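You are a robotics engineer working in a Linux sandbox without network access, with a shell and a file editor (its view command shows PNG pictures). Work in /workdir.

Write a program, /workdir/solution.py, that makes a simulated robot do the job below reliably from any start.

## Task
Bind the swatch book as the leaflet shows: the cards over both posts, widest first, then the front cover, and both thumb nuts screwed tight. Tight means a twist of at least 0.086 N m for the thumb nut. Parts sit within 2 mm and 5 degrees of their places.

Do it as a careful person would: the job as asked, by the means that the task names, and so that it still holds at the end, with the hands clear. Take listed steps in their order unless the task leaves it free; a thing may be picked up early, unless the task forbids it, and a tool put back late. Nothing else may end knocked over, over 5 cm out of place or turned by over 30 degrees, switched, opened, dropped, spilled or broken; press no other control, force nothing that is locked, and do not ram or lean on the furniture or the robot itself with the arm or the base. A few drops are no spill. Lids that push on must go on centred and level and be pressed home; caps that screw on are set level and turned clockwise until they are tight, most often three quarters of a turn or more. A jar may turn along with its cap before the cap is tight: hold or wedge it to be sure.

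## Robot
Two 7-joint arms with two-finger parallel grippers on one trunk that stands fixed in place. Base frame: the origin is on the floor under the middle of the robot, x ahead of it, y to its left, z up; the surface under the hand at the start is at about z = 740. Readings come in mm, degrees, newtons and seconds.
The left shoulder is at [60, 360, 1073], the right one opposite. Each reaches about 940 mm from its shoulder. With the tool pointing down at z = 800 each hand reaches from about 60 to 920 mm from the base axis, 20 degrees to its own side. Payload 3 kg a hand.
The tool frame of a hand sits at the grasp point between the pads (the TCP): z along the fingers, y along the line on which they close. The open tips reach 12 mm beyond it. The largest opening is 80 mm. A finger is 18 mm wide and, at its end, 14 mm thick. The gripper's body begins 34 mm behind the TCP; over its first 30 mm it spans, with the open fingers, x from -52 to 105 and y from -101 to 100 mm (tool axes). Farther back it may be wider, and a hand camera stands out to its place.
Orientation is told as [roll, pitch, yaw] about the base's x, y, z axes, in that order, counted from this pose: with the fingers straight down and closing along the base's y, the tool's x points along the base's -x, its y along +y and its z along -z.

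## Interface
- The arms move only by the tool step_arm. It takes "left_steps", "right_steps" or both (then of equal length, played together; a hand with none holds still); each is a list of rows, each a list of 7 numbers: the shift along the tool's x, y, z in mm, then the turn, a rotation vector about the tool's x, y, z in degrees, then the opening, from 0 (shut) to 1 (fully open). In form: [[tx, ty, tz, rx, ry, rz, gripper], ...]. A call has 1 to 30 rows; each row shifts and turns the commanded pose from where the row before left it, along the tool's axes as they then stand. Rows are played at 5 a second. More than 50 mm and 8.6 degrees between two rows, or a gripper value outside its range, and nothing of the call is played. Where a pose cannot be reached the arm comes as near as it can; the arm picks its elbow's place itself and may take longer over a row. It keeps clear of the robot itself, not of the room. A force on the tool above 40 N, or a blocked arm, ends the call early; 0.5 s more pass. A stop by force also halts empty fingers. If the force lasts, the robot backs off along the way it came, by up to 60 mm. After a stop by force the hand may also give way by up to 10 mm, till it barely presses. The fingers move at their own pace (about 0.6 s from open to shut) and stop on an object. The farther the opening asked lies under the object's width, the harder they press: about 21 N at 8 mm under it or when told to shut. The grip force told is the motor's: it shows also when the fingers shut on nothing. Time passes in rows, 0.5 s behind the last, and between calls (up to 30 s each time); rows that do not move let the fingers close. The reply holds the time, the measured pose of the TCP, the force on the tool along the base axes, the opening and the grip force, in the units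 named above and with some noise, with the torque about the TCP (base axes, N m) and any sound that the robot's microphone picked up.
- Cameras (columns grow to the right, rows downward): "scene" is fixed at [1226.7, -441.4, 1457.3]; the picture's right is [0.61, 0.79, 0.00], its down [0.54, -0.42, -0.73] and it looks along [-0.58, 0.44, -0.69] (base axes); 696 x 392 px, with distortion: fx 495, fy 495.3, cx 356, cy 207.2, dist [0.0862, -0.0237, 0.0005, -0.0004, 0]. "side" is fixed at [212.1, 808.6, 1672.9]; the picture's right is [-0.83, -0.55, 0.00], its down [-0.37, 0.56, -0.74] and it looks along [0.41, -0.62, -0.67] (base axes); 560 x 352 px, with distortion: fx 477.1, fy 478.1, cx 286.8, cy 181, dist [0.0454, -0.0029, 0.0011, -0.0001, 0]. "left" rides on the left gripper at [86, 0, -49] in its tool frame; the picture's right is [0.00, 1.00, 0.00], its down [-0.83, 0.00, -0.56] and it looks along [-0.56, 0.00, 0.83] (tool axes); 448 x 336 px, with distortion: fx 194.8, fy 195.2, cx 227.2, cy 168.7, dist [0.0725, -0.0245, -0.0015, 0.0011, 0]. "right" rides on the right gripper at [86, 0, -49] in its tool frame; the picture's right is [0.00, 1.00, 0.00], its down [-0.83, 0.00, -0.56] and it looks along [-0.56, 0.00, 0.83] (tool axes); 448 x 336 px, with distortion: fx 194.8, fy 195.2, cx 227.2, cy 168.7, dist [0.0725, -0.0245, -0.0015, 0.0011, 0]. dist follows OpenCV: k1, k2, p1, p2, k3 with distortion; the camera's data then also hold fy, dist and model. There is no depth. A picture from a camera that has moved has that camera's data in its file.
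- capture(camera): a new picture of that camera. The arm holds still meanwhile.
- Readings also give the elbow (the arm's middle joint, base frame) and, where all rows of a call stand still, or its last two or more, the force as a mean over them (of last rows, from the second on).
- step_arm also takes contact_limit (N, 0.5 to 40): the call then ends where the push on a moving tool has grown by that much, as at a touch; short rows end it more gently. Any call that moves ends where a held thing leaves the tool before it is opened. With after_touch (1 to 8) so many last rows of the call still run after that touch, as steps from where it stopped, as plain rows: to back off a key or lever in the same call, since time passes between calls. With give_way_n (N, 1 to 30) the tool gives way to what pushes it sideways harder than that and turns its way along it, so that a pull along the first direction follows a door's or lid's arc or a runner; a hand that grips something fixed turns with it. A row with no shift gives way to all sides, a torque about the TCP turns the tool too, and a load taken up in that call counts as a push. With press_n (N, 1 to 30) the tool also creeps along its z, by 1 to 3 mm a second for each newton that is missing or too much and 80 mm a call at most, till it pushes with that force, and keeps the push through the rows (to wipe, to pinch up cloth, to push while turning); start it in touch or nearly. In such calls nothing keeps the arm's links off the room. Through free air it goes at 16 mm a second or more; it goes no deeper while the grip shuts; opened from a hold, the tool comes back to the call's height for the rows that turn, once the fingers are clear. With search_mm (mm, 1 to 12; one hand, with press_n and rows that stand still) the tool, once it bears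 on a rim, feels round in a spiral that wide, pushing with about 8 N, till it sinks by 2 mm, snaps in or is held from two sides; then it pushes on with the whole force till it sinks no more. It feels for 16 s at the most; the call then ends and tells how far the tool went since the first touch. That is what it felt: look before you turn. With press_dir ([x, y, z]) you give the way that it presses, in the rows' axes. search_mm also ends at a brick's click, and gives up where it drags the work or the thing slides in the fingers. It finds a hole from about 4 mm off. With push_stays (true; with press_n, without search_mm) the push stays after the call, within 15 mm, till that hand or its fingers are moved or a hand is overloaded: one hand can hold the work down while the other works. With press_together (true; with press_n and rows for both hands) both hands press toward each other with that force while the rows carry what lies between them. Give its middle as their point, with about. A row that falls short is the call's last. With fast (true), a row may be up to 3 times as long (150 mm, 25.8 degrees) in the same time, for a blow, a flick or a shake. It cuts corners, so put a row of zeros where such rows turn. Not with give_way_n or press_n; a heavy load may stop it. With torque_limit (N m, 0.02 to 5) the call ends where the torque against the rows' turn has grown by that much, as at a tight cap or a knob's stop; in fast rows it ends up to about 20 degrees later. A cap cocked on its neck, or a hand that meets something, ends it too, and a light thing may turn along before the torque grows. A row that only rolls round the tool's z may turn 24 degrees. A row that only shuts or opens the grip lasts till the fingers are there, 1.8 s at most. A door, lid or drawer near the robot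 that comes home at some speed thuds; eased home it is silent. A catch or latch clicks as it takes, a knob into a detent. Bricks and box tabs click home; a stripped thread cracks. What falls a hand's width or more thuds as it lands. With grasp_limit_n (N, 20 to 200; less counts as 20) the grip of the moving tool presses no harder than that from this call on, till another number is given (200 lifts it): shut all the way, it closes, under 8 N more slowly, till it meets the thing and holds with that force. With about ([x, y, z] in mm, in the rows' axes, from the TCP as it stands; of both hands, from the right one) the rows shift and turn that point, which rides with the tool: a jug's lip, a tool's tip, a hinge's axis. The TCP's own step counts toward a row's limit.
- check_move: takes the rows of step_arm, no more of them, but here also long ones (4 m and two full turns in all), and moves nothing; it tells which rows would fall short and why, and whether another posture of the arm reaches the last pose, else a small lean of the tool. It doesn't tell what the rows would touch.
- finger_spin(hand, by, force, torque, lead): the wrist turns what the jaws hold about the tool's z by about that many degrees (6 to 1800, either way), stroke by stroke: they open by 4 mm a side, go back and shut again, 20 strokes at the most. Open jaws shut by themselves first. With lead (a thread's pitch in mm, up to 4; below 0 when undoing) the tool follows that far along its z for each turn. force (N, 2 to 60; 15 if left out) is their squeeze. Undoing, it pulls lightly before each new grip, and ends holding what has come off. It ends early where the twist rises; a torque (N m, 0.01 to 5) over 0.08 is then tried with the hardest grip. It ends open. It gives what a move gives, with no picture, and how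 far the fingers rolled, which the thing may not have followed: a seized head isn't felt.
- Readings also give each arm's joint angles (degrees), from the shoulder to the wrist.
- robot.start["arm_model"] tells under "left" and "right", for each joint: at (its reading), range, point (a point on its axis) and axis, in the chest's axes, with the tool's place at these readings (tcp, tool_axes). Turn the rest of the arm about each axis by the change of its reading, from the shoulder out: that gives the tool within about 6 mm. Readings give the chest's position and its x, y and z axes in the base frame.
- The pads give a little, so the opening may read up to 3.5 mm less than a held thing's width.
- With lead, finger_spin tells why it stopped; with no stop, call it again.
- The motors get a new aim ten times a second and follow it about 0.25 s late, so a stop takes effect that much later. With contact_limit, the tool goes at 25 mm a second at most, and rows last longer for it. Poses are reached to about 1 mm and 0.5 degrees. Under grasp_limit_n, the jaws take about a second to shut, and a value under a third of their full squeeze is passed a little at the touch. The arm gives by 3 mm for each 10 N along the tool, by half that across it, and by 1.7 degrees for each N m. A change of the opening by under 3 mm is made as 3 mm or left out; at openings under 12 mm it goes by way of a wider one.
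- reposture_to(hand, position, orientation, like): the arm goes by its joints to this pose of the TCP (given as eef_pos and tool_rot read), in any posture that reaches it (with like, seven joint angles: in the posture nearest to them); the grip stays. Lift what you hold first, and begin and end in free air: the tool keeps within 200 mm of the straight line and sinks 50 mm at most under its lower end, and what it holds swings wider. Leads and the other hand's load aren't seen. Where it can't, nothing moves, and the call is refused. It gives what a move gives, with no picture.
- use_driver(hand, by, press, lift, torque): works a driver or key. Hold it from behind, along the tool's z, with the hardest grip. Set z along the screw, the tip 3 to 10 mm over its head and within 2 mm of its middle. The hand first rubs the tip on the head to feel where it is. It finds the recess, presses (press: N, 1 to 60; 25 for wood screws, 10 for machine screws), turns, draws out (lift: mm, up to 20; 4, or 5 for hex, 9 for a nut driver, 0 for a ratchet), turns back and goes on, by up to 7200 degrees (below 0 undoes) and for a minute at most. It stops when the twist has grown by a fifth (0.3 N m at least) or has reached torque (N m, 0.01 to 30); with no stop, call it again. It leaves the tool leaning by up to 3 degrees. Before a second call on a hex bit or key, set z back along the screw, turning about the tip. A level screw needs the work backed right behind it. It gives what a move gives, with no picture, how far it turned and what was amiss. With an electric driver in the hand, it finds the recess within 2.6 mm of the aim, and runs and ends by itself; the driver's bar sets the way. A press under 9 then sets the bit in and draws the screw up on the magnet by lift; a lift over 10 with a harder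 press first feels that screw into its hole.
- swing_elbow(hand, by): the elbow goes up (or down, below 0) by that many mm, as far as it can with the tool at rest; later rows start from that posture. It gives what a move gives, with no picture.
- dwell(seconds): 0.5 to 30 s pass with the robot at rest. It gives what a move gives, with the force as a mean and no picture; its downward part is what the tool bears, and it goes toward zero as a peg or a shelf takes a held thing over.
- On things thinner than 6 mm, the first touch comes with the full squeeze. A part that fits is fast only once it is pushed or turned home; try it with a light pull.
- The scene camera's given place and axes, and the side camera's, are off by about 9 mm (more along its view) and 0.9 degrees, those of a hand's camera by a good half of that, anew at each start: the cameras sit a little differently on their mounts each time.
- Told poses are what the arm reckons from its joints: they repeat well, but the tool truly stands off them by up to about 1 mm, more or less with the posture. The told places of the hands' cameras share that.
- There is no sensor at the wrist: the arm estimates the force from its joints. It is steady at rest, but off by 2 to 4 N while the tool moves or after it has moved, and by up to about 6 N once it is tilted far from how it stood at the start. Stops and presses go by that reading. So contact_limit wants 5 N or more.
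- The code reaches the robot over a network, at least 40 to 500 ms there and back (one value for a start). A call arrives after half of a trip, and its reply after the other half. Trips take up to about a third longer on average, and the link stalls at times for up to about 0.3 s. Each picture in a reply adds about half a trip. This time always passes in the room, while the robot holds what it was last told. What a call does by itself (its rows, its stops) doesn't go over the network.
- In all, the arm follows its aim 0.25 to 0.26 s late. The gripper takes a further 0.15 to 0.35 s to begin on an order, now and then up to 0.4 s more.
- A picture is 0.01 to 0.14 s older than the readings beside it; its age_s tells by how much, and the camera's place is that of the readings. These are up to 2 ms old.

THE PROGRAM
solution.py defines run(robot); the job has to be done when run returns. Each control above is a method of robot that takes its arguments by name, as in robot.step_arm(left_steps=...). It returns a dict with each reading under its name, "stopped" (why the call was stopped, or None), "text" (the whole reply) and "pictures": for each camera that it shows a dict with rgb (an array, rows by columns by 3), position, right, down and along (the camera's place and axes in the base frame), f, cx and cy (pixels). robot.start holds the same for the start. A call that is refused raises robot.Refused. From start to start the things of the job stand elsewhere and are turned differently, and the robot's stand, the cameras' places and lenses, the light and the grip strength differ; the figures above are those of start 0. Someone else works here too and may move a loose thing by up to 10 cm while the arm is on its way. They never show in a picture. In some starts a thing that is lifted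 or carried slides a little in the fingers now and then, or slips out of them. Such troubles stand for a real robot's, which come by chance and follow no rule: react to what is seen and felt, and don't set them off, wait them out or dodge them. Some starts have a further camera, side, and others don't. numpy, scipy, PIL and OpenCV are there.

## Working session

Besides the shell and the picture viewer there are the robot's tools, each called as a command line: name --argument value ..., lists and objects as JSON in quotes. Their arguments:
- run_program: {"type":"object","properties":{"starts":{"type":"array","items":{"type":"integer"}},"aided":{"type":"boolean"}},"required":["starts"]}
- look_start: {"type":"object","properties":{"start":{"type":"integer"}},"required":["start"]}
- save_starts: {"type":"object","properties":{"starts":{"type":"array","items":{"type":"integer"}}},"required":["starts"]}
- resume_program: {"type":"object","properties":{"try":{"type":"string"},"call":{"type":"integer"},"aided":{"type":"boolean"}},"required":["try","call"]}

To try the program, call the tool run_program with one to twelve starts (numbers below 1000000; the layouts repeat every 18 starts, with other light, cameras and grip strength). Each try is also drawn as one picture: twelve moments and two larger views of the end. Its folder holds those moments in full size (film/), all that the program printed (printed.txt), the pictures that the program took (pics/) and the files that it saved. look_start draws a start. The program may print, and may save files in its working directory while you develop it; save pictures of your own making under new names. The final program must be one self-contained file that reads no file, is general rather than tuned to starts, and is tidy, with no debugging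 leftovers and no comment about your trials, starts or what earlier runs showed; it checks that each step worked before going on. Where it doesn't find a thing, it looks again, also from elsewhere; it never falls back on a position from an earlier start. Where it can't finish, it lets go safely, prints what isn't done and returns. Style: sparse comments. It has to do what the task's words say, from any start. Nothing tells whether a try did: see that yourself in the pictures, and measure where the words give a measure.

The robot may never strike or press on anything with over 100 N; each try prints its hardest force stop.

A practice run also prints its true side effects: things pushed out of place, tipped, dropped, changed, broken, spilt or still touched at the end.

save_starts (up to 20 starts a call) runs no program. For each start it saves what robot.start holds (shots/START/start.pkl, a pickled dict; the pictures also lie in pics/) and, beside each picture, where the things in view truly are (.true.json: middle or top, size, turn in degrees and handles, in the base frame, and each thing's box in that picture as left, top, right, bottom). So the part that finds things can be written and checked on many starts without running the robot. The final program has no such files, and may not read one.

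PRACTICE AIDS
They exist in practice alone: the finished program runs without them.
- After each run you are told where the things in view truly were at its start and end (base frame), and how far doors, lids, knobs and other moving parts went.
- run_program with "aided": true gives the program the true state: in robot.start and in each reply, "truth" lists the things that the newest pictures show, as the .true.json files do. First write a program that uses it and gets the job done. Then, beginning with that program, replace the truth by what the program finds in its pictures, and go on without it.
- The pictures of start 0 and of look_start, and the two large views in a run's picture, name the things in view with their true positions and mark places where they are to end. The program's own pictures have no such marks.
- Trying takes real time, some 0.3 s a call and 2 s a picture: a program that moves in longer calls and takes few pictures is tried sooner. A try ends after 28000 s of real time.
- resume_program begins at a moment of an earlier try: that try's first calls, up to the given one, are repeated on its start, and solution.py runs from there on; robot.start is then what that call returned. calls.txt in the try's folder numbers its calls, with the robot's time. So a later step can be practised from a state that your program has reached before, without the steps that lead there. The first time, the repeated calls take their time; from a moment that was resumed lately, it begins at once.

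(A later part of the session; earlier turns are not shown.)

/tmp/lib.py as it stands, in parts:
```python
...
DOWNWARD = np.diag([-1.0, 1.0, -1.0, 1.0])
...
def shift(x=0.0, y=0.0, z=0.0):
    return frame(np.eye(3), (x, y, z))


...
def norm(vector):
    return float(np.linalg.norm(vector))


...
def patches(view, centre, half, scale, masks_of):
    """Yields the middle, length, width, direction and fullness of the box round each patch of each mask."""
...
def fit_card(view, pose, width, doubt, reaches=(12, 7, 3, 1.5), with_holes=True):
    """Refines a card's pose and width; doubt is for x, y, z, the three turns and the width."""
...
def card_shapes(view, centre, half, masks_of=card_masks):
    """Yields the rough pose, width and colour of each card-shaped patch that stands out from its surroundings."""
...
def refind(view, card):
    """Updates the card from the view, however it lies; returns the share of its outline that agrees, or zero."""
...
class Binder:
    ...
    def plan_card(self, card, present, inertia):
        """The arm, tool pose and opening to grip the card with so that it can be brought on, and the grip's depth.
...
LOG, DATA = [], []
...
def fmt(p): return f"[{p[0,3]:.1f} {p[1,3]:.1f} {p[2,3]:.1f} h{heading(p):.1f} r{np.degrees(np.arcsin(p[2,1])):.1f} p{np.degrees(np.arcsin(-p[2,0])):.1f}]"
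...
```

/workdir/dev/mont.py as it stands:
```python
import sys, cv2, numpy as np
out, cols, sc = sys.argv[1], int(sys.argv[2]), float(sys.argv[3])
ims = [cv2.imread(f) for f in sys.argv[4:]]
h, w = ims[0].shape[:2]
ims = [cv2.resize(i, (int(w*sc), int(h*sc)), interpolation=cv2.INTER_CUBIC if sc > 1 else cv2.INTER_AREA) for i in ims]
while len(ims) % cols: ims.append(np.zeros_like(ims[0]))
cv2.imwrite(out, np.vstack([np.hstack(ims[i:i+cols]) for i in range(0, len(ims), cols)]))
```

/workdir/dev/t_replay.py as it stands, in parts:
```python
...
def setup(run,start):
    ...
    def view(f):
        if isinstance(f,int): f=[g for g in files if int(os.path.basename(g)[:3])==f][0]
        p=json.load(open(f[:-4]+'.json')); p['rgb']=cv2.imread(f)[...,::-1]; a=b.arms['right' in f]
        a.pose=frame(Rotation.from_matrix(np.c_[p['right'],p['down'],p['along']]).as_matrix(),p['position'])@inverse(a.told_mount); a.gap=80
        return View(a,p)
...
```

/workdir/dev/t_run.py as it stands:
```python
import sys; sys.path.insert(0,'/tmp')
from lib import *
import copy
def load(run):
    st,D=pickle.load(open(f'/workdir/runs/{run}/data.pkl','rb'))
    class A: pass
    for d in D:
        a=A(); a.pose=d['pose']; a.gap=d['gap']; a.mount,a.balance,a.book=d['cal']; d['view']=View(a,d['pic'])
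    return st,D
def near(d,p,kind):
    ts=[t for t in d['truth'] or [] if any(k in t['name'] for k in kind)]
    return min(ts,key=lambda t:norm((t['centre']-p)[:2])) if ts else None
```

run_program --starts '[1010,2345,7778,12018,31417,54321,99999,123456,271828,500004,777777,987654]'

```text
start 1010: the program ran to its end; ended at 1002 s after 419 calls; force stops 0; side effects: none; picture: runs/034_start1010/film.png
truly, at the start (base frame, mm): purple swatch card middle [710.0, -355.0, 755.0], turned 0.0 degrees; orange swatch card middle [615.0, 145.0, 755.0], turned -90.0 degrees; green swatch card middle [805.0, 145.0, 755.0], turned -90.0 degrees; yellow swatch card middle [710.0, -445.0, 755.0], turned 0.0 degrees; red swatch card middle [710.0, -265.0, 755.0], turned 0.0 degrees; front cover middle [710.0, 145.0, 755.0], turned -90.0 degrees; thumb nut middle [625.0, -58.0, 752.0], turned -90.0 degrees; thumb nut middle [612.0, -128.0, 752.0], turned 70.0 degrees; swatch project board middle [710.0, -105.0, 747.0], turned -90.0 degrees; back cover middle [740.0, -105.0, 761.0], turned -90.0 degrees
truly, at the end (base frame, mm): purple swatch card middle [743.0, -105.0, 751.0], turned -90.0 degrees; orange swatch card middle [745.0, -105.0, 754.0], turned -90.0 degrees; green swatch card middle [748.0, -105.0, 757.0], turned -90.0 degrees; yellow swatch card middle [750.0, -105.0, 760.0], turned -90.0 degrees; red swatch card middle [753.0, -105.0, 763.0], turned -90.0 degrees; front cover middle [756.0, -105.0, 766.0], turned -90.0 degrees; thumb nut middle [760.0, -54.0, 774.0], turned -124.0 degrees; thumb nut middle [760.0, -158.0, 774.0], turned 33.0 degrees; swatch project board middle [710.0, -105.0, 747.0], turned -90.0 degrees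; back cover middle [740.0, -106.0, 761.0], turned -90.0 degrees
The swatch book is bound.

start 2345: the program ran to its end; ended at 979 s after 404 calls; force stops 0; side effects: none; picture: runs/034_start2345/film.png
truly, at the start (base frame, mm): purple swatch card middle [710.0, -205.0, 755.0], turned 0.0 degrees; orange swatch card middle [615.0, 295.0, 755.0], turned -90.0 degrees; green swatch card middle [805.0, 295.0, 755.0], turned -90.0 degrees; yellow swatch card middle [710.0, -295.0, 755.0], turned 0.0 degrees; red swatch card middle [710.0, -115.0, 755.0], turned 0.0 degrees; front cover middle [710.0, 295.0, 755.0], turned -90.0 degrees; thumb nut middle [644.0, 94.0, 752.0], turned 60.0 degrees; thumb nut middle [633.0, 11.0, 752.0], turned -152.0 degrees; swatch project board middle [710.0, 45.0, 747.0], turned -90.0 degrees; back cover middle [740.0, 45.0, 761.0], turned -90.0 degrees
truly, at the end (base frame, mm): purple swatch card middle [743.0, 44.0, 751.0], turned -90.0 degrees; orange swatch card middle [745.0, 44.0, 754.0], turned -90.0 degrees; green swatch card middle [748.0, 45.0, 757.0], turned -90.0 degrees; yellow swatch card middle [750.0, 45.0, 760.0], turned -90.0 degrees; red swatch card middle [753.0, 45.0, 763.0], turned -90.0 degrees; front cover middle [756.0, 45.0, 766.0], turned -90.0 degrees; thumb nut middle [760.0, 97.0, 774.0], turned 32.0 degrees; thumb nut middle [760.0, -7.0, 774.0], turned 175.0 degrees; swatch project board middle [710.0, 44.0, 747.0], turned -90.0 degrees; back cover middle [740.0, 45.0, 761.0], turned -90.0 degrees
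The swatch book is bound.

start 7778: the program ran to its end; ended at 2365 s after 1163 calls; force stops 0; side effects: none; picture: runs/034_start7778/film.png
truly, at the start (base frame, mm): purple swatch card middle [710.0, -355.0, 755.0], turned 0.0 degrees; orange swatch card middle [615.0, 145.0, 755.0], turned -90.0 degrees; green swatch card middle [805.0, 145.0, 755.0], turned -90.0 degrees; yellow swatch card middle [710.0, -445.0, 755.0], turned 0.0 degrees; red swatch card middle [710.0, -265.0, 755.0], turned 0.0 degrees; front cover middle [710.0, 145.0, 755.0], turned -90.0 degrees; thumb nut middle [625.0, -58.0, 752.0], turned -90.0 degrees; thumb nut middle [612.0, -128.0, 752.0], turned 70.0 degrees; swatch project board middle [710.0, -105.0, 747.0], turned -90.0 degrees; back cover middle [740.0, -105.0, 761.0], turned -90.0 degrees
truly, at the end (base frame, mm): purple swatch card middle [745.0, -105.0, 751.0], turned -90.0 degrees; orange swatch card middle [747.0, -105.0, 754.0], turned -90.0 degrees; green swatch card middle [750.0, -105.0, 757.0], turned -90.0 degrees; yellow swatch card middle [751.0, -105.0, 760.0], turned -90.0 degrees; red swatch card middle [754.0, -104.0, 763.0], turned -90.0 degrees; front cover middle [711.0, 145.0, 755.0], turned -90.0 degrees; thumb nut middle [626.0, -58.0, 752.0], turned -90.0 degrees; thumb nut middle [613.0, -128.0, 752.0], turned 70.0 degrees; swatch project board middle [712.0, -105.0, 747.0], turned -90.0 degrees; back cover middle [741.0, -104.0, 761.0], turned -90.0 degrees
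Setback with the 58 mm card: the card slipped.
Setback with the 58 mm card: it was not found within reach.
Setback with the 58 mm card: it was not found within reach.
Setback with the 58 mm card: it was not found within reach.
Setback with the 58 mm card: it did not go over the posts.
Setback with the front cover: it was not found within reach.
Setback with the front cover: it was not found within reach.
Setback with the front cover: it was not found within reach.
Setback with the front cover: it was not found within reach.
Setback with the front cover: it was not found within reach.
Setback with the front cover: it was not found within reach.
Setback with the front cover: it was not found within reach.
Setback with the front cover: it was not found within reach.
Setback with the front cover: it was not found within reach.
Setback with the front cover: it was not found within reach.
Setback with the front cover: it was not found within reach.
Setback with the front cover: it was not found within reach.
Not done: the front cover, the first thumb nut, the second thumb nut.

start 12018: the program ran to its end; ended at 896 s after 407 calls; force stops 0; side effects: none; picture: runs/034_start12018/film.png
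truly, at the start (base frame, mm): purple swatch card middle [710.0, -255.0, 755.0], turned 0.0 degrees; orange swatch card middle [615.0, 245.0, 755.0], turned -90.0 degrees; green swatch card middle [805.0, 245.0, 755.0], turned -90.0 degrees; yellow swatch card middle [710.0, -345.0, 755.0], turned 0.0 degrees; red swatch card middle [710.0, -165.0, 755.0], turned 0.0 degrees; front cover middle [710.0, 245.0, 755.0], turned -90.0 degrees; thumb nut middle [625.0, 42.0, 752.0], turned -90.0 degrees; thumb nut middle [625.0, -52.0, 752.0], turned -90.0 degrees; swatch project board middle [710.0, -5.0, 747.0], turned -90.0 degrees; back cover middle [740.0, -5.0, 761.0], turned -90.0 degrees
truly, at the end (base frame, mm): purple swatch card middle [742.0, -6.0, 751.0], turned -90.0 degrees; orange swatch card middle [745.0, -6.0, 754.0], turned -90.0 degrees; green swatch card middle [747.0, -5.0, 757.0], turned -90.0 degrees; yellow swatch card middle [750.0, -5.0, 760.0], turned -90.0 degrees; red swatch card middle [752.0, -6.0, 763.0], turned -90.0 degrees; front cover middle [755.0, -6.0, 766.0], turned -90.0 degrees; thumb nut middle [760.0, 46.0, 774.0], turned -128.0 degrees; thumb nut middle [759.0, -58.0, 774.0], turned -127.0 degrees
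The swatch book is bound.

start 31417: the program ran to its end; ended at 934 s after 402 calls; force stops 0; side effects: none; picture: runs/034_start31417/film.png
truly, at the start (base frame, mm): purple swatch card middle [710.0, -155.0, 755.0], turned 0.0 degrees; orange swatch card middle [615.0, 345.0, 755.0], turned -90.0 degrees; green swatch card middle [805.0, 345.0, 755.0], turned -90.0 degrees; yellow swatch card middle [710.0, -245.0, 755.0], turned 0.0 degrees; red swatch card middle [710.0, -65.0, 755.0], turned 0.0 degrees; front cover middle [710.0, 345.0, 755.0], turned -90.0 degrees; thumb nut middle [625.0, 142.0, 752.0], turned -90.0 degrees; thumb nut middle [608.0, 56.0, 752.0], turned -13.0 degrees; swatch project board middle [710.0, 95.0, 747.0], turned -90.0 degrees; back cover middle [740.0, 95.0, 761.0], turned -90.0 degrees
truly, at the end (base frame, mm): purple swatch card middle [743.0, 95.0, 751.0], turned -90.0 degrees; orange swatch card middle [745.0, 95.0, 754.0], turned -91.0 degrees; green swatch card middle [747.0, 95.0, 757.0], turned -90.0 degrees; yellow swatch card middle [750.0, 95.0, 760.0], turned -91.0 degrees; red swatch card middle [753.0, 95.0, 763.0], turned -90.0 degrees; front cover middle [755.0, 95.0, 766.0], turned -90.0 degrees; thumb nut middle [760.0, 147.0, 774.0], turned -117.0 degrees; thumb nut middle [759.0, 43.0, 774.0], turned -45.0 degrees; swatch project board middle [710.0, 95.0, 747.0], turned -90.0 degrees; back cover middle [740.0, 95.0, 761.0], turned -90.0 degrees
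The swatch book is bound.

start 54321: the program ran to its end; ended at 940 s after 411 calls; force stops 0; side effects: none; picture: runs/034_start54321/film.png
truly, at the start (base frame, mm): purple swatch card middle [760.0, -255.0, 755.0], turned 0.0 degrees; orange swatch card middle [665.0, 245.0, 755.0], turned -90.0 degrees; green swatch card middle [855.0, 245.0, 755.0], turned -90.0 degrees; yellow swatch card middle [760.0, -345.0, 755.0], turned 0.0 degrees; red swatch card middle [760.0, -165.0, 755.0], turned 0.0 degrees; front cover middle [760.0, 245.0, 755.0], turned -90.0 degrees; thumb nut middle [675.0, 42.0, 752.0], turned -90.0 degrees; thumb nut middle [675.0, -52.0, 752.0], turned -90.0 degrees; swatch project board middle [760.0, -5.0, 747.0], turned -90.0 degrees; back cover middle [790.0, -5.0, 761.0], turned -90.0 degrees
truly, at the end (base frame, mm): purple swatch card middle [793.0, -6.0, 751.0], turned -90.0 degrees; orange swatch card middle [795.0, -6.0, 754.0], turned -90.0 degrees; green swatch card middle [798.0, -6.0, 757.0], turned -90.0 degrees; yellow swatch card middle [800.0, -6.0, 760.0], turned -90.0 degrees; red swatch card middle [803.0, -6.0, 763.0], turned -90.0 degrees; front cover middle [806.0, -6.0, 766.0], turned -90.0 degrees; thumb nut middle [810.0, 46.0, 774.0], turned -121.0 degrees; thumb nut middle [810.0, -58.0, 774.0], turned -125.0 degrees
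The swatch book is bound.

start 99999: the program ran to its end; ended at 947 s after 393 calls; force stops 0; side effects: none; picture: runs/034_start99999/film.png
truly, at the start (base frame, mm): purple swatch card middle [760.0, -305.0, 755.0], turned 0.0 degrees; orange swatch card middle [665.0, 195.0, 755.0], turned -90.0 degrees; green swatch card middle [855.0, 195.0, 755.0], turned -90.0 degrees; yellow swatch card middle [760.0, -395.0, 755.0], turned 0.0 degrees; red swatch card middle [760.0, -215.0, 755.0], turned 0.0 degrees; front cover middle [760.0, 195.0, 755.0], turned -90.0 degrees; thumb nut middle [675.0, -8.0, 752.0], turned -90.0 degrees; thumb nut middle [678.0, -71.0, 752.0], turned 41.0 degrees; swatch project board middle [760.0, -55.0, 747.0], turned -90.0 degrees; back cover middle [790.0, -55.0, 761.0], turned -90.0 degrees
truly, at the end (base frame, mm): purple swatch card middle [793.0, -56.0, 751.0], turned -90.0 degrees; orange swatch card middle [795.0, -57.0, 754.0], turned -90.0 degrees; green swatch card middle [799.0, -56.0, 757.0], turned -90.0 degrees; yellow swatch card middle [800.0, -56.0, 760.0], turned -90.0 degrees; red swatch card middle [803.0, -56.0, 763.0], turned -90.0 degrees; front cover middle [806.0, -56.0, 766.0], turned -90.0 degrees; thumb nut middle [811.0, -4.0, 774.0], turned -119.0 degrees; thumb nut middle [811.0, -108.0, 774.0], turned 2.0 degrees; swatch project board middle [760.0, -56.0, 747.0], turned -90.0 degrees; back cover middle [791.0, -56.0, 761.0], turned -90.0 degrees
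The swatch book is bound.

start 123456: the program ran to its end; ended at 942 s after 405 calls; force stops 0; side effects: none; picture: runs/034_start123456/film.png
truly, at the start (base frame, mm): purple swatch card middle [710.0, -255.0, 755.0], turned 0.0 degrees; orange swatch card middle [615.0, 245.0, 755.0], turned -90.0 degrees; green swatch card middle [805.0, 245.0, 755.0], turned -90.0 degrees; yellow swatch card middle [710.0, -345.0, 755.0], turned 0.0 degrees; red swatch card middle [710.0, -165.0, 755.0], turned 0.0 degrees; front cover middle [710.0, 245.0, 755.0], turned -90.0 degrees; thumb nut middle [625.0, 42.0, 752.0], turned -90.0 degrees; thumb nut middle [625.0, -52.0, 752.0], turned -90.0 degrees; swatch project board middle [710.0, -5.0, 747.0], turned -90.0 degrees; back cover middle [740.0, -5.0, 761.0], turned -90.0 degrees
truly, at the end (base frame, mm): purple swatch card middle [743.0, -6.0, 751.0], turned -91.0 degrees; orange swatch card middle [745.0, -6.0, 754.0], turned -91.0 degrees; green swatch card middle [748.0, -6.0, 757.0], turned -91.0 degrees; yellow swatch card middle [750.0, -6.0, 760.0], turned -90.0 degrees; red swatch card middle [753.0, -6.0, 763.0], turned -90.0 degrees; front cover middle [755.0, -6.0, 766.0], turned -90.0 degrees; thumb nut middle [760.0, 46.0, 774.0], turned -121.0 degrees; thumb nut middle [759.0, -58.0, 774.0], turned -123.0 degrees
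The swatch book is bound.

start 271828: the program ran to its end; ended at 1001 s after 416 calls; force stops 0; side effects: none; picture: runs/034_start271828/film.png
truly, at the start (base frame, mm): purple swatch card middle [710.0, -255.0, 755.0], turned 0.0 degrees; orange swatch card middle [615.0, 245.0, 755.0], turned -90.0 degrees; green swatch card middle [805.0, 245.0, 755.0], turned -90.0 degrees; yellow swatch card middle [710.0, -345.0, 755.0], turned 0.0 degrees; red swatch card middle [710.0, -165.0, 755.0], turned 0.0 degrees; front cover middle [710.0, 245.0, 755.0], turned -90.0 degrees; thumb nut middle [625.0, 42.0, 752.0], turned -90.0 degrees; thumb nut middle [642.0, -28.0, 752.0], turned -70.0 degrees; swatch project board middle [710.0, -5.0, 747.0], turned -90.0 degrees; back cover middle [740.0, -5.0, 761.0], turned -90.0 degrees
truly, at the end (base frame, mm): purple swatch card middle [743.0, -5.0, 751.0], turned -90.0 degrees; orange swatch card middle [745.0, -5.0, 754.0], turned -90.0 degrees; green swatch card middle [748.0, -5.0, 757.0], turned -90.0 degrees; yellow swatch card middle [750.0, -4.0, 760.0], turned -90.0 degrees; red swatch card middle [752.0, -4.0, 763.0], turned -90.0 degrees; front cover middle [755.0, -5.0, 766.0], turned -90.0 degrees; thumb nut middle [760.0, 47.0, 774.0], turned -120.0 degrees; thumb nut middle [760.0, -57.0, 774.0], turned -104.0 degrees
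Setback with the 58 mm card: stopped in row 3 (right hand): the held thing left the tool.
The swatch book is bound.

start 500004: the program ran to its end; ended at 943 s after 389 calls; force stops 0; side effects: none; picture: runs/034_start500004/film.png
truly, at the start (base frame, mm): purple swatch card middle [760.0, -255.0, 755.0], turned 0.0 degrees; orange swatch card middle [665.0, 245.0, 755.0], turned -90.0 degrees; green swatch card middle [855.0, 245.0, 755.0], turned -90.0 degrees; yellow swatch card middle [760.0, -345.0, 755.0], turned 0.0 degrees; red swatch card middle [760.0, -165.0, 755.0], turned 0.0 degrees; front cover middle [760.0, 245.0, 755.0], turned -90.0 degrees; thumb nut middle [675.0, 42.0, 752.0], turned -90.0 degrees; thumb nut middle [675.0, -52.0, 752.0], turned -90.0 degrees; swatch project board middle [760.0, -5.0, 747.0], turned -90.0 degrees; back cover middle [790.0, -5.0, 761.0], turned -90.0 degrees
truly, at the end (base frame, mm): purple swatch card middle [793.0, -6.0, 751.0], turned -90.0 degrees; orange swatch card middle [795.0, -6.0, 754.0], turned -90.0 degrees; green swatch card middle [798.0, -6.0, 757.0], turned -90.0 degrees; yellow swatch card middle [800.0, -5.0, 760.0], turned -90.0 degrees; red swatch card middle [803.0, -5.0, 763.0], turned -90.0 degrees; front cover middle [806.0, -5.0, 766.0], turned -90.0 degrees; thumb nut middle [810.0, 46.0, 774.0], turned -122.0 degrees; thumb nut middle [810.0, -58.0, 774.0], turned -120.0 degrees
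The swatch book is bound.

start 777777: the program ran to its end; ended at 1100 s after 454 calls; force stops 0; side effects: none; picture: runs/034_start777777/film.png
truly, at the start (base frame, mm): purple swatch card middle [760.0, -255.0, 755.0], turned 0.0 degrees; orange swatch card middle [665.0, 245.0, 755.0], turned -90.0 degrees; green swatch card middle [855.0, 245.0, 755.0], turned -90.0 degrees; yellow swatch card middle [760.0, -345.0, 755.0], turned 0.0 degrees; red swatch card middle [760.0, -165.0, 755.0], turned 0.0 degrees; front cover middle [760.0, 245.0, 755.0], turned -90.0 degrees; thumb nut middle [675.0, 42.0, 752.0], turned -90.0 degrees; thumb nut middle [675.0, -52.0, 752.0], turned -90.0 degrees
truly, at the end (base frame, mm): purple swatch card middle [792.0, -5.0, 751.0], turned -90.0 degrees; orange swatch card middle [795.0, -5.0, 754.0], turned -90.0 degrees; green swatch card middle [798.0, -5.0, 757.0], turned -90.0 degrees; yellow swatch card middle [800.0, -5.0, 760.0], turned -90.0 degrees; red swatch card middle [802.0, -5.0, 763.0], turned -90.0 degrees; front cover middle [805.0, -5.0, 766.0], turned -90.0 degrees; thumb nut middle [810.0, 47.0, 774.0], turned -126.0 degrees; thumb nut middle [810.0, -57.0, 774.0], turned -131.0 degrees
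Setback with the front cover: stopped in row 6 (left hand): the held thing left the tool.
Setback with the front cover: stopped in row 5 (left hand): the held thing left the tool.
Setback with the front cover: stopped in row 5 (left hand): the held thing left the tool.
The swatch book is bound.

start 987654: the program ran to its end; ended at 1039 s after 432 calls; force stops 0; side effects: none; picture: runs/034_start987654/film.png
truly, at the start (base frame, mm): purple swatch card middle [710.0, -255.0, 755.0], turned 0.0 degrees; orange swatch card middle [615.0, 245.0, 755.0], turned -90.0 degrees; green swatch card middle [805.0, 245.0, 755.0], turned -90.0 degrees; yellow swatch card middle [710.0, -345.0, 755.0], turned 0.0 degrees; red swatch card middle [710.0, -165.0, 755.0], turned 0.0 degrees; front cover middle [710.0, 245.0, 755.0], turned -90.0 degrees; thumb nut middle [625.0, 42.0, 752.0], turned -90.0 degrees; thumb nut middle [625.0, -52.0, 752.0], turned -90.0 degrees; swatch project board middle [710.0, -5.0, 747.0], turned -90.0 degrees; back cover middle [740.0, -5.0, 761.0], turned -90.0 degrees
truly, at the end (base frame, mm): purple swatch card middle [743.0, -6.0, 751.0], turned -90.0 degrees; orange swatch card middle [745.0, -6.0, 754.0], turned -90.0 degrees; green swatch card middle [748.0, -6.0, 757.0], turned -90.0 degrees; yellow swatch card middle [750.0, -6.0, 760.0], turned -90.0 degrees; red swatch card middle [753.0, -6.0, 763.0], turned -90.0 degrees; front cover middle [756.0, -6.0, 766.0], turned -90.0 degrees; thumb nut middle [760.0, 46.0, 774.0], turned -131.0 degrees; thumb nut middle [760.0, -58.0, 774.0], turned -127.0 degrees
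Setback with the first thumb nut: stopped in row 4 (left hand): the held thing left the tool.
The swatch book is bound.
```

```bash
cd /workdir; ls runs/034_start7778/pics | grep png | sed 's/.png//; s/_left/L/; s/_right/R/' | sort -n | tr '\n' ' '; python3 dev/mont.py /tmp/m.png 6 0.55 $(ls runs/034_start7778/pics/*.png | sort -t/ -k4 -n | sed -n 5,34p)
```

```text
000L 000R 000_scene 000_side 003L 007R 010R 012R 015R 017R 021L 024L 026L 029L 033R 042R 046R 051R 054R 066R 071R 077R 082R 086R 091R 096R 101R 105R 110R 115R 120R 124R 129R 133R 137R 142R 147R 151R 155R 160R 163R 167R 171R 176R 181R 185R 190R 193R 198R 202R 206R 211R 215R 220R 224R 229R 233R 236R 241R 245R 249R 253R 256R 266R 268R 279R 281R 289R 291R 299R 302R 310R 312R 316R 319R 321R 330R 333R 338R 341R 344L 351L 355L 359L 362L 365R 373R 376R 381R 385R 387R 393R 396R 400R 403R 405R 408L 412R 415L 418R 421L 424R 427L 430R 433L 436R 440L 443R 446L 449R 452L 455R 458L 461R 464L 467R 471L 474R 477L 480R 482R 485L 488R 491L 494R 497L 502R 505L 508R 511L 514R 517L 520R 523L 526R 529L 533R 536L 539R 542L 545R 548L 551R 554L 557R 560L 563R 567L 570R 573L 576R 579L 582R 585L 588R 591L 594R 597L 600R 604L 607R 610L 613R 616L 619R 622L 625R 628L 631R 634L 637R 641L 644R 647L 650R 653L 656R 659L 662R 665L 668R 671L 674R 677L 680R 684L 687R 690L 693R 696L 699R 702L 705R 708L 711R 714L 717R 720L 723R 727L 730R 733L 736R 739L 742R 745L 748R 751L 754R 757L 760R 763L 766R 770L 773R 776L 779R 782L 785R 788L 791R 794L 797R 800L 803R 806L 809R 812L 815R 819L 822R 825L 828R 831L 834R 837L 840R 843L 846R 849L 852R 855L 858R 861L 864R 868L 871R 874L 877R 880L 883R 886L 889R 892L 895R 898L 901R 904L 907R 910L 913R 916L 919R 923L 926R 929L 932R 935L 938R 941L 944R 947L 950R 953L 956R 959L 962R 965L 968R 971L 974R 978L 981R 984L 987R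 990L 993R 996L 999R 1002L 1005R 1008L 1011R 1014L 1017R 1020L 1023R 1026L 1029R 1032L 1036R 1039L 1042R 1045L 1048R 1051L 1054R 1057L 1060R 1063L 1066R 1069L 1072R 1075L 1078R 1081L 1084R 1087L 1090R 1093L 1097R 1100L 1103R 1106L 1109R 1112L 1115R 1118L 1121R 1124L 1127R 1130L 1133R 1136L 1139R 1142L 1145R 1148L 1151R 1154L 1157R 1160L 1164R 1167L 1170R 1173L 1176R 1179L 1182R 1185L 1188R 1191L 1194R 1197L 1200R 1203L 1206R 1209L 1212R 1215L 1218R 1221L 1224R 1227L 1231R 
```

View /workdir/runs/034_start7778/film.png

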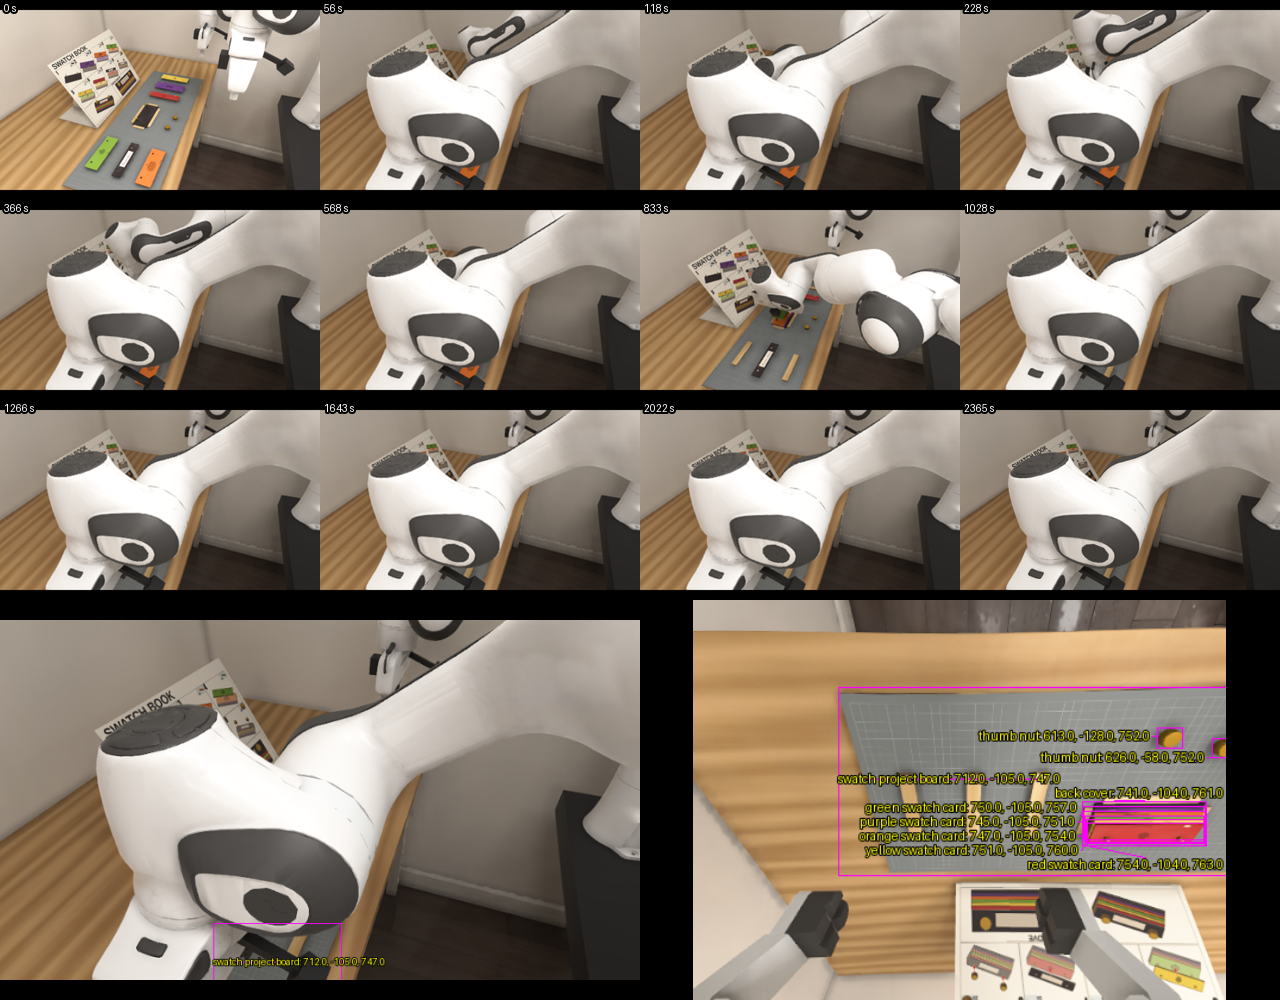

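View /tmp/m.png

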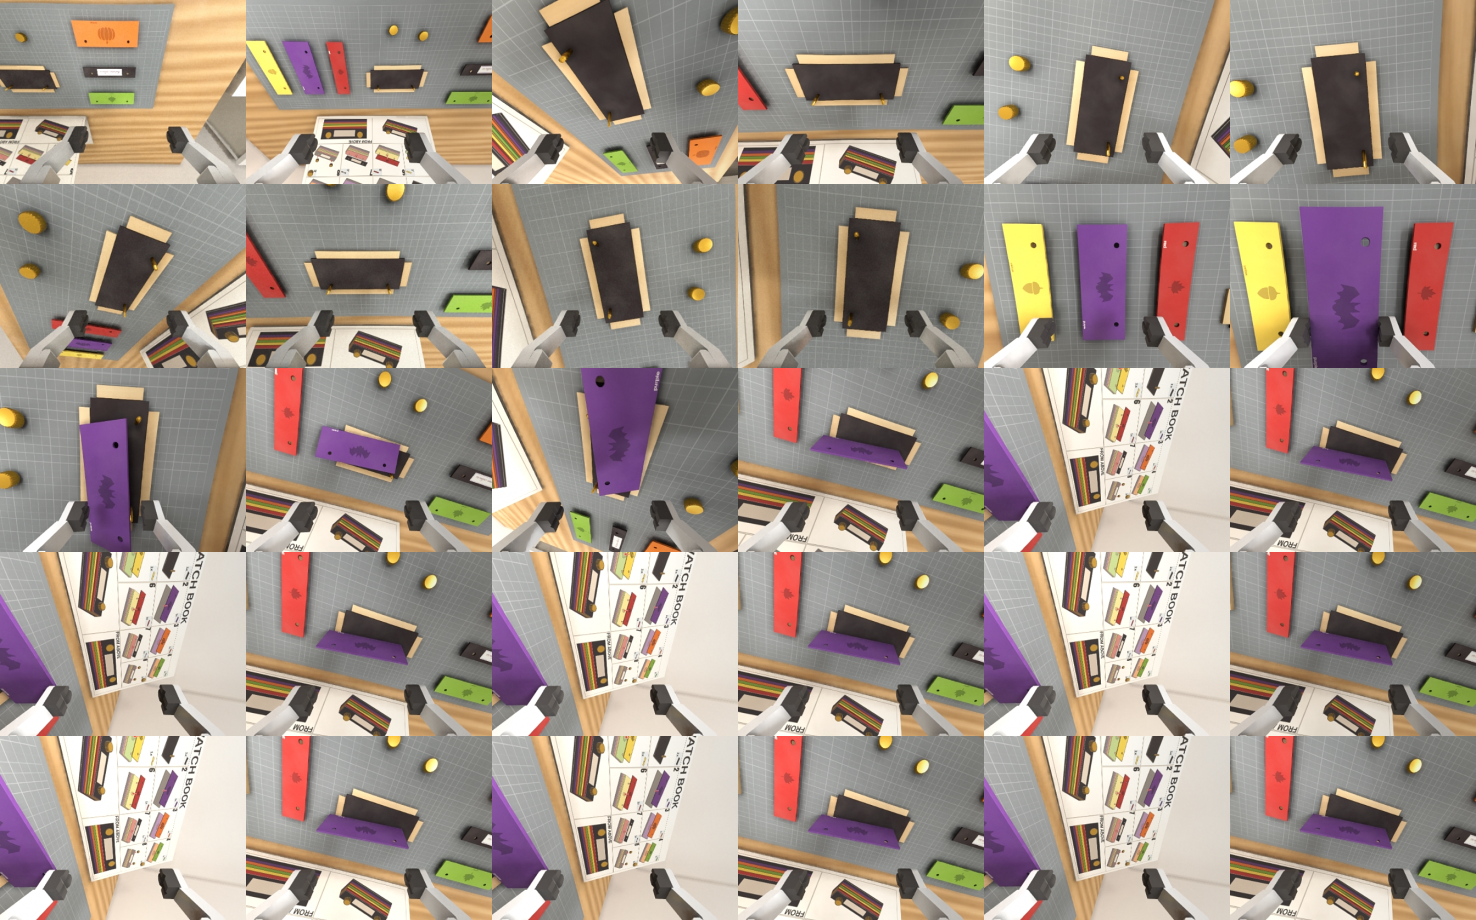

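save_starts --starts '[7778]'

```text
shots/7778: start.pkl, pics/000_scene.true.json, pics/000_right.true.json, pics/000_left.true.json, pics/000_side.true.json
```

```bash
cd /workdir/dev; cat > t_7778.py <<'E'
from t_replay import *
b,view=setup('034_start7778',7778)
print(*LOG,sep='\n')
for i in (3,7,408,412,415,418,421,424,427,430,433,436):
    v=view(i); centre=np.r_[v.tool[:2,3],b.mat+11]
    print(i,v.arm.side,fmt(v.tool@DOWNWARD))
    for pose,width,colour in card_shapes(v,centre,340):
        if norm(pose[:2,3]-[710,145])<40:
            p,w,s=fit_card(v,pose,width,(10,10,2,1.5,1,10,10),(4,2.5,1.5),with_holes=False)
            print('   shape',fmt(pose),round(width,1),colour.round(),'->',fmt(p),round(w,1),round(s,2))
    print('   boxes',[(bx[0][:2].round().tolist(),round(bx[1]),round(bx[2]),round(bx[4],2)) for bx in patches(v,centre,340,2.0,dark_masks) if norm(bx[0][:2]-[710,145])<70])
E
sed -i 's/int(os.path.basename(g)\[:3\])/int(os.path.basename(g).split("_")[0])/; s/for f in sorted(glob.glob(f.\/workdir\/runs\/{run}\/pics\/\*.png.))/for f in sorted(glob.glob(f"\/workdir\/runs\/{run}\/pics\/*.png"),key=lambda g:int(os.path.basename(g).split("_")[0]))/' t_replay.py; python3 t_7778.py; P=../runs/034_start7778/pics; python3 mont.py /tmp/m.png 4 0.8 $P/{408_left,412_right,415_left,418_right,421_left,424_right,427_left,430_right}.png
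```

```text
calibrated right 4 1.0 [739.4 -104.9 750.0 h90.2 r0.0 p-0.0] [ 8.82 -3.68  0.48]
calibrated left 4 1.0 [740.6 -103.5 750.0 h90.2 r0.0 p-0.0] [ -3.13  -1.12 -10.23]
stock [('[617.4 146.4 756.6 h-89.7 r0.1 p0.2]', 53, 1.0), ('[808.5 146.9 757.5 h-90.0 r-0.0 p-0.0]', 46, 1.0), ('[712.6 146.6 756.3 h-89.9 r0.0 p0.1]', 32, 1.0), ('[711.1 -265.0 756.7 h0.2 r0.1 p0.1]', 37, 1.0), ('[711.4 -444.5 757.3 h0.2 r0.1 p-0.2]', 42, 1.0), ('[712.2 -355.9 755.9 h-0.2 r-0.1 p0.6]', 56, 0.99), ('[624.6 -57.5 757.9 h0.0 r0.0 p-0.0]', 20, 1.2), ('[611.4 -127.7 758.1 h0.0 r0.0 p-0.0]', 20, 1.03)]
3 left [675.9 190.7 989.9 h0.0 r0.0 p0.0]
   shape [710.9 146.7 757.0 h90.0 r0.0 p-0.0] 35.0 [77. 66. 67.] -> [712.6 146.6 756.3 h90.1 r-0.0 p-0.1] 32.2 1.0
   shape [718.9 148.7 757.0 h90.0 r0.0 p-0.0] 67.0 [83. 73. 73.] -> [722.9 146.7 756.4 h90.5 r-0.1 p-0.1] 65.0 0.55
   boxes [([711.0, 202.0], 35, 31, 0.98), ([711.0, 96.0], 31, 27, 0.81), ([711.0, 147.0], 149, 35, 0.97), ([777.0, 147.0], 133, 11, 0.86), ([711.0, 147.0], 153, 39, 0.98), ([650.0, 163.0], 105, 9, 0.89), ([719.0, 149.0], 165, 67, 0.84)]
7 right [676.2 -189.5 990.2 h0.0 r0.0 p-0.0]
   boxes [([707.0, 86.0], 47, 31, 0.93), ([774.0, 129.0], 41, 5, 1.0), ([706.0, 103.0], 85, 37, 0.87), ([706.0, 104.0], 93, 46, 0.8), ([712.0, 101.0], 97, 73, 0.78)]
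408 left [599.4 69.7 940.5 h-0.1 r0.1 p15.0]
   shape [709.4 144.7 757.0 h90.0 r0.0 p-0.0] 41.0 [79. 70. 69.] -> [709.4 142.9 757.2 h90.1 r0.0 p-0.1] 39.3 0.94
   boxes [([699.0, 203.0], 36, 9, 0.86), ([710.0, 97.0], 31, 23, 0.88), ([709.0, 145.0], 151, 37, 0.72), ([709.0, 145.0], 155, 41, 0.88), ([708.0, 143.0], 159, 47, 0.88)]
412 right [599.9 -68.9 940.3 h-0.4 r-0.1 p14.8]
   shape [706.9 143.1 757.0 h90.0 r0.0 p-0.0] 35.0 [70. 61. 58.] -> [706.3 145.7 757.3 h90.4 r-0.2 p-0.2] 39.5 0.94
   boxes [([704.0, 198.0], 39, 25, 0.72), ([707.0, 143.0], 153, 35, 0.98), ([706.0, 143.0], 157, 41, 0.96), ([707.0, 141.0], 161, 47, 0.95), ([728.0, 149.0], 204, 127, 0.77)]
415 left [699.9 299.1 930.8 h0.0 r-0.1 p14.8]
   shape [711.9 149.1 757.0 h90.0 r0.0 p-0.0] 37.0 [67. 58. 59.] -> [713.3 146.6 756.4 h90.5 r-0.1 p-0.5] 32.0 1.0
   boxes [([704.0, 209.0], 21, 13, 0.87), ([713.0, 93.0], 33, 31, 0.72), ([712.0, 203.0], 41, 33, 0.96), ([712.0, 94.0], 39, 33, 0.97), ([712.0, 149.0], 153, 37, 0.98), ([715.0, 147.0], 161, 55, 0.87), ([712.0, 126.0], 346, 294, 0.74)]
418 right [698.9 -299.8 931.3 h-0.0 r-0.2 p14.7]
   boxes []
421 left [559.4 249.7 1040.1 h0.1 r0.2 p5.0]
   shape [710.4 146.7 757.0 h90.0 r0.0 p-0.0] 39.0 [57. 50. 49.] -> [714.0 146.9 757.0 h90.7 r0.1 p-0.1] 33.0 1.0
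   boxes [([711.0, 186.0], 69, 33, 0.74), ([711.0, 93.0], 35, 33, 0.95), ([710.0, 147.0], 151, 39, 0.96), ([709.0, 145.0], 155, 49, 0.92), ([725.0, 103.0], 387, 333, 0.94)]
424 right [559.0 -249.1 1040.0 h-0.2 r-0.2 p4.9]
   boxes [([708.0, 76.0], 35, 27, 0.9)]
427 left [676.1 189.6 990.8 h0.1 r-0.1 p0.1]
   shape [711.1 146.6 757.0 h90.0 r0.0 p-0.0] 39.0 [77. 67. 68.] -> [713.5 146.8 756.6 h90.2 r-0.0 p0.0] 31.8 1.0
   boxes [([712.0, 203.0], 35, 29, 0.98), ([712.0, 94.0], 33, 29, 0.82), ([712.0, 196.0], 53, 33, 0.88), ([711.0, 93.0], 39, 35, 0.94), ([711.0, 147.0], 151, 39, 0.99), ([715.0, 148.0], 165, 58, 0.89)]
430 right [675.7 -189.3 990.6 h-0.3 r-0.1 p-0.1]
   boxes [([708.0, 86.0], 47, 33, 0.94), ([708.0, 103.0], 85, 37, 0.86), ([709.0, 103.0], 89, 47, 0.82), ([713.0, 100.0], 102, 73, 0.77)]
433 left [599.7 69.5 940.5 h0.1 r0.1 p14.7]
   shape [709.7 145.5 757.0 h90.0 r0.0 p-0.0] 41.0 [67. 59. 60.] -> [713.0 142.9 757.0 h89.9 r0.1 p0.1] 32.6 0.94
   boxes [([700.0, 202.0], 38, 11, 0.96), ([711.0, 125.0], 109, 35, 0.71), ([710.0, 145.0], 153, 41, 0.83), ([710.0, 143.0], 157, 45, 0.89), ([764.0, 124.0], 15, 13, 0.76), ([711.0, 140.0], 167, 83, 0.81)]
436 right [599.4 -68.7 939.9 h0.1 r-0.2 p15.1]
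   shape [706.4 142.3 757.0 h90.0 r0.0 p-0.0] 39.0 [61. 52. 51.] -> [706.3 145.7 757.3 h90.1 r-0.3 p-0.1] 39.3 0.95
   boxes [([706.0, 179.0], 77, 31, 0.66), ([714.0, 99.0], 19, 17, 0.8), ([694.0, 96.0], 55, 7, 0.94), ([706.0, 142.0], 155, 39, 0.96), ([706.0, 142.0], 159, 43, 0.95), ([708.0, 140.0], 167, 55, 0.91)]
```

View /tmp/m.png

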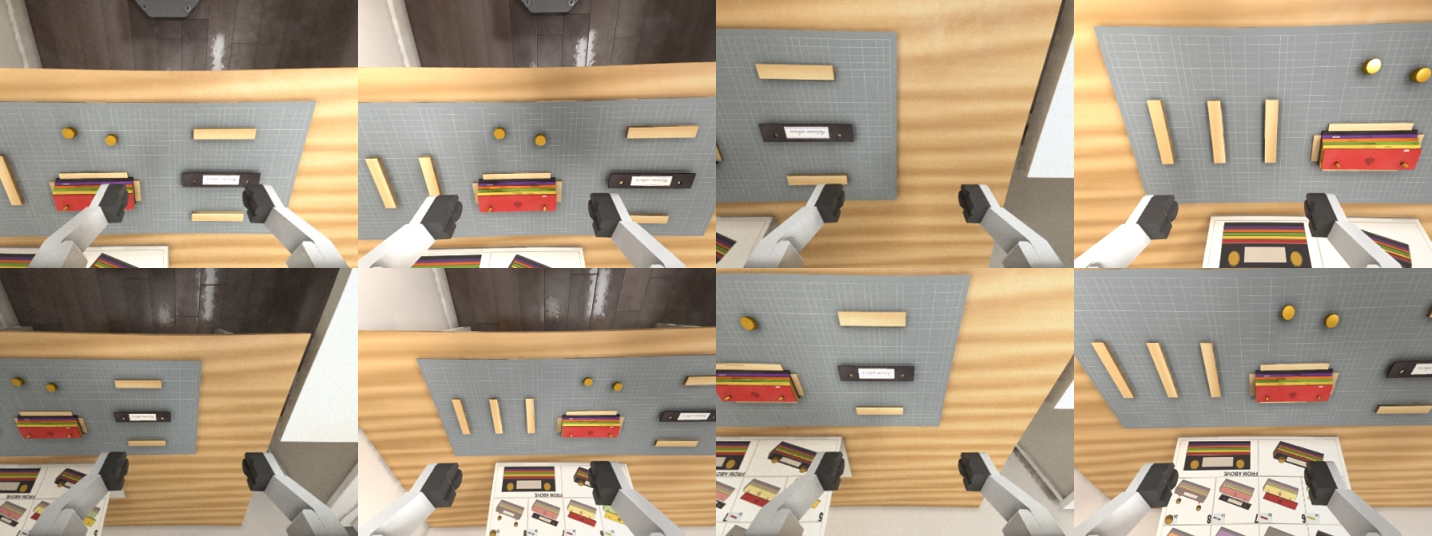

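```bash
cd /workdir/dev; cat > t_7778b.py <<'E'
from t_replay import *
b,view=setup('034_start7778',7778)
c0=min(b.cards,key=lambda c:abs(c.width-32)); v=view(405); print(fmt(v.tool@DOWNWARD))
rng=np.random.default_rng(0)
for k in range(14):
    c=copy.deepcopy(c0); d=rng.normal(size=2)*2*(k>0); c.pose=shift(*d)@c.pose
    s=refind(v,c); print(d.round(1),round(s,2),fmt(c.pose),round(c.width,1))
c=min(b.cards,key=lambda c:abs(c.width-58)); c.width=58; c.measured=True; c.pose=b.book@shift(z=8)
for i in (51,54,66,71,77,82,86,91,96,245,249,253,256,266,268,279,281,289,291,299,302,310,312,316,319,321):
    LOG.clear(); v=view(i); s=refind(v,c); b.plan_card(c,v.arm,3); print(i,round(s,2),fmt(c.pose),LOG[-1])
E
python3 t_7778b.py; P=../runs/034_start7778/pics; python3 mont.py /tmp/m.png 5 0.65 $P/{405,249,253,256,266,268,279,281,289,291,299,302,310,312,321}_right.png
```

```text
[711.7 124.9 812.8 h-90.0 r0.1 p30.2]
[ 0. -0.] 0.74 [712.0 144.6 756.6 h-89.8 r-1.5 p0.4] 34.7
[1.3 0.2] 0.74 [712.0 144.5 756.6 h-89.8 r-1.5 p0.4] 34.7
[-1.1  0.7] 0.74 [712.0 144.6 756.6 h-89.8 r-1.5 p0.4] 34.7
[2.6 1.9] 0.75 [712.0 144.5 756.6 h-89.8 r-1.5 p0.4] 34.6
[-1.4 -2.5] 0.75 [712.0 144.5 756.6 h-89.8 r-1.5 p0.5] 34.6
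[-1.2  0.1] 0.75 [712.0 144.5 756.6 h-89.8 r-1.5 p0.4] 34.6
[-4.7 -0.4] 0.75 [712.0 144.6 756.5 h-89.8 r0.2 p0.4] 34.7
[-2.5 -1.5] 0.75 [712.0 144.5 756.6 h-89.8 r0.2 p0.4] 34.7
[-1.1 -0.6] 0.74 [712.0 144.5 756.6 h-89.8 r-1.5 p0.4] 34.7
[0.8 2.1] 0.75 [712.0 144.5 756.6 h-89.8 r-1.5 p0.4] 34.6
[-0.3  2.7] 0.75 [712.0 144.5 756.5 h-89.8 r0.2 p0.4] 34.7
[-1.3  0.7] 0.74 [712.0 144.5 756.6 h-89.8 r-1.5 p0.4] 34.7
[1.8 0.2] 0.74 [712.0 144.6 756.6 h-89.8 r-1.5 p0.4] 34.7
[-1.5 -1.8] 0.75 [712.0 144.5 756.6 h-89.8 r-1.5 p0.4] 34.6
51 0.96 [729.7 -131.0 764.9 h-84.0 r26.4 p0.3] plan 254.3 right (7, 180, 0, 38, np.float64(-10.555015406706389)) [11.16  0.54] 1.4
54 0.92 [729.2 -131.0 765.1 h-84.1 r26.8 p-0.1] plan 254.0 right (7, 180, 0, 30, np.float64(-10.705689418662965)) [11.09  0.31] 1.4
66 0.95 [755.2 -127.2 778.3 h-84.3 r79.4 p0.1] plan 111.8 right (14, 0, 8, 38, 0) [1.94 1.94] 1.7
71 0.0 [755.2 -127.2 778.3 h-84.3 r79.4 p0.1] plan 108.8 right (14, 0, 8, 38, 0) [1.94 1.94] 1.7
77 0.92 [755.2 -127.2 778.3 h-84.3 r79.5 p0.2] plan 105.8 right (7, 0, 8, 30, 0) [1.22 1.22] 1.7
82 0.0 [755.2 -127.2 778.3 h-84.3 r79.5 p0.2] plan 102.8 right (7, 0, 8, 30, 0) [1.22 1.22] 1.8
86 0.94 [755.5 -127.6 778.3 h-84.2 r79.5 p0.4] plan 104.5 right (14, 0, 8, 38, 0) [1.32 1.32] 1.8
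91 0.0 [755.5 -127.6 778.3 h-84.2 r79.5 p0.4] plan 101.5 right (14, 0, 8, 38, 0) [1.32 1.32] 1.8
96 0.94 [755.6 -127.1 778.6 h-84.3 r79.6 p0.2] plan 96.8 right (7, 0, 0, 30, 0) [1.24 1.24] 1.8
245 0.94 [755.2 -127.3 778.4 h-84.3 r79.6 p0.3] plan 97.1 right (7, 0, 0, 30, 0) [1.22 1.22] 1.8
249 0.0 [755.2 -127.3 778.4 h-84.3 r79.6 p0.3] plan 94.1 right (7, 0, 0, 30, 0) [1.22 1.22] 1.8
253 0.96 [755.3 -127.6 778.4 h-84.3 r79.5 p0.3] plan 105.7 right (7, 0, 8, 30, 0) [1.22 1.22] 1.8
256 0.75 [755.5 -127.5 777.8 h-85.4 r80.0 p-0.9] plan 97.5 right (7, 0, 8, 20, 0) [1.55 1.55] 1.8
266 0.91 [755.1 -127.0 778.7 h-84.4 r79.6 p-0.1] plan 96.6 right (7, 0, 0, 30, 0) [1.29 1.29] 1.8
268 0.82 [755.9 -127.0 777.2 h-84.9 r79.2 p-0.3] plan 111.5 right (7, 0, 8, 38, 0) [1.45 1.45] 1.8
279 0.97 [741.2 -131.0 764.4 h-111.4 r25.7 p0.9] plan 286.6 right (14, 180, 0, -30, np.float64(-10.28971724768173)) [ 8.25 -2.11] 1.5
281 0.89 [740.7 -130.3 764.9 h-111.6 r25.6 p0.2] plan 270.3 right (14, 180, 0, -30, np.float64(-10.246662978803826)) [ 9.02 -1.3 ] 1.5
289 0.97 [758.5 -138.0 768.9 h-115.5 r40.8 p1.2] plan 327.5 right (7, 180, 0, 38, 0) [-4.64 -4.64] 1.6
291 0.93 [758.1 -138.5 770.6 h-115.6 r39.9 p0.2] plan 302.1 right (7, 180, 0, 38, 0) [-3.55 -3.55] 1.6
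299 0.99 [772.9 -103.6 766.3 h-115.4 r0.5 p-12.3] plan 6.0 right (14, 0, 35, 30, 0) [9.5 9.5] 0.1
302 0.99 [771.9 -104.2 766.5 h-115.5 r0.8 p-12.8] plan 3.3 right (14, 0, 35, 38, 0) [9.5 9.5] 0.0
310 0.0 [771.9 -104.2 766.5 h-115.5 r0.8 p-12.8] plan 3.3 right (14, 0, 35, 38, 0) [9.5 9.5] 0.0
312 0.0 [771.9 -104.2 766.5 h-115.5 r0.8 p-12.8] plan 3.3 right (14, 0, 35, 38, 0) [9.5 9.5] 0.0
316 0.92 [743.2 -104.8 771.3 h-90.1 r0.5 p-0.2] plan 0.0 right (14, 0, 24, 20, 0) [9.5 9.5] 0.0
319 1.0 [744.3 -105.1 752.2 h-89.3 r-0.0 p-0.2] plan 27.9 right (14, 180, 0, 20, 0) [1.51 1.51] 0.7
321 0.0 [744.3 -105.1 752.2 h-89.3 r-0.0 p-0.2] plan 27.9 right (14, 180, 0, 20, 0) [1.51 1.51] 0.7
```

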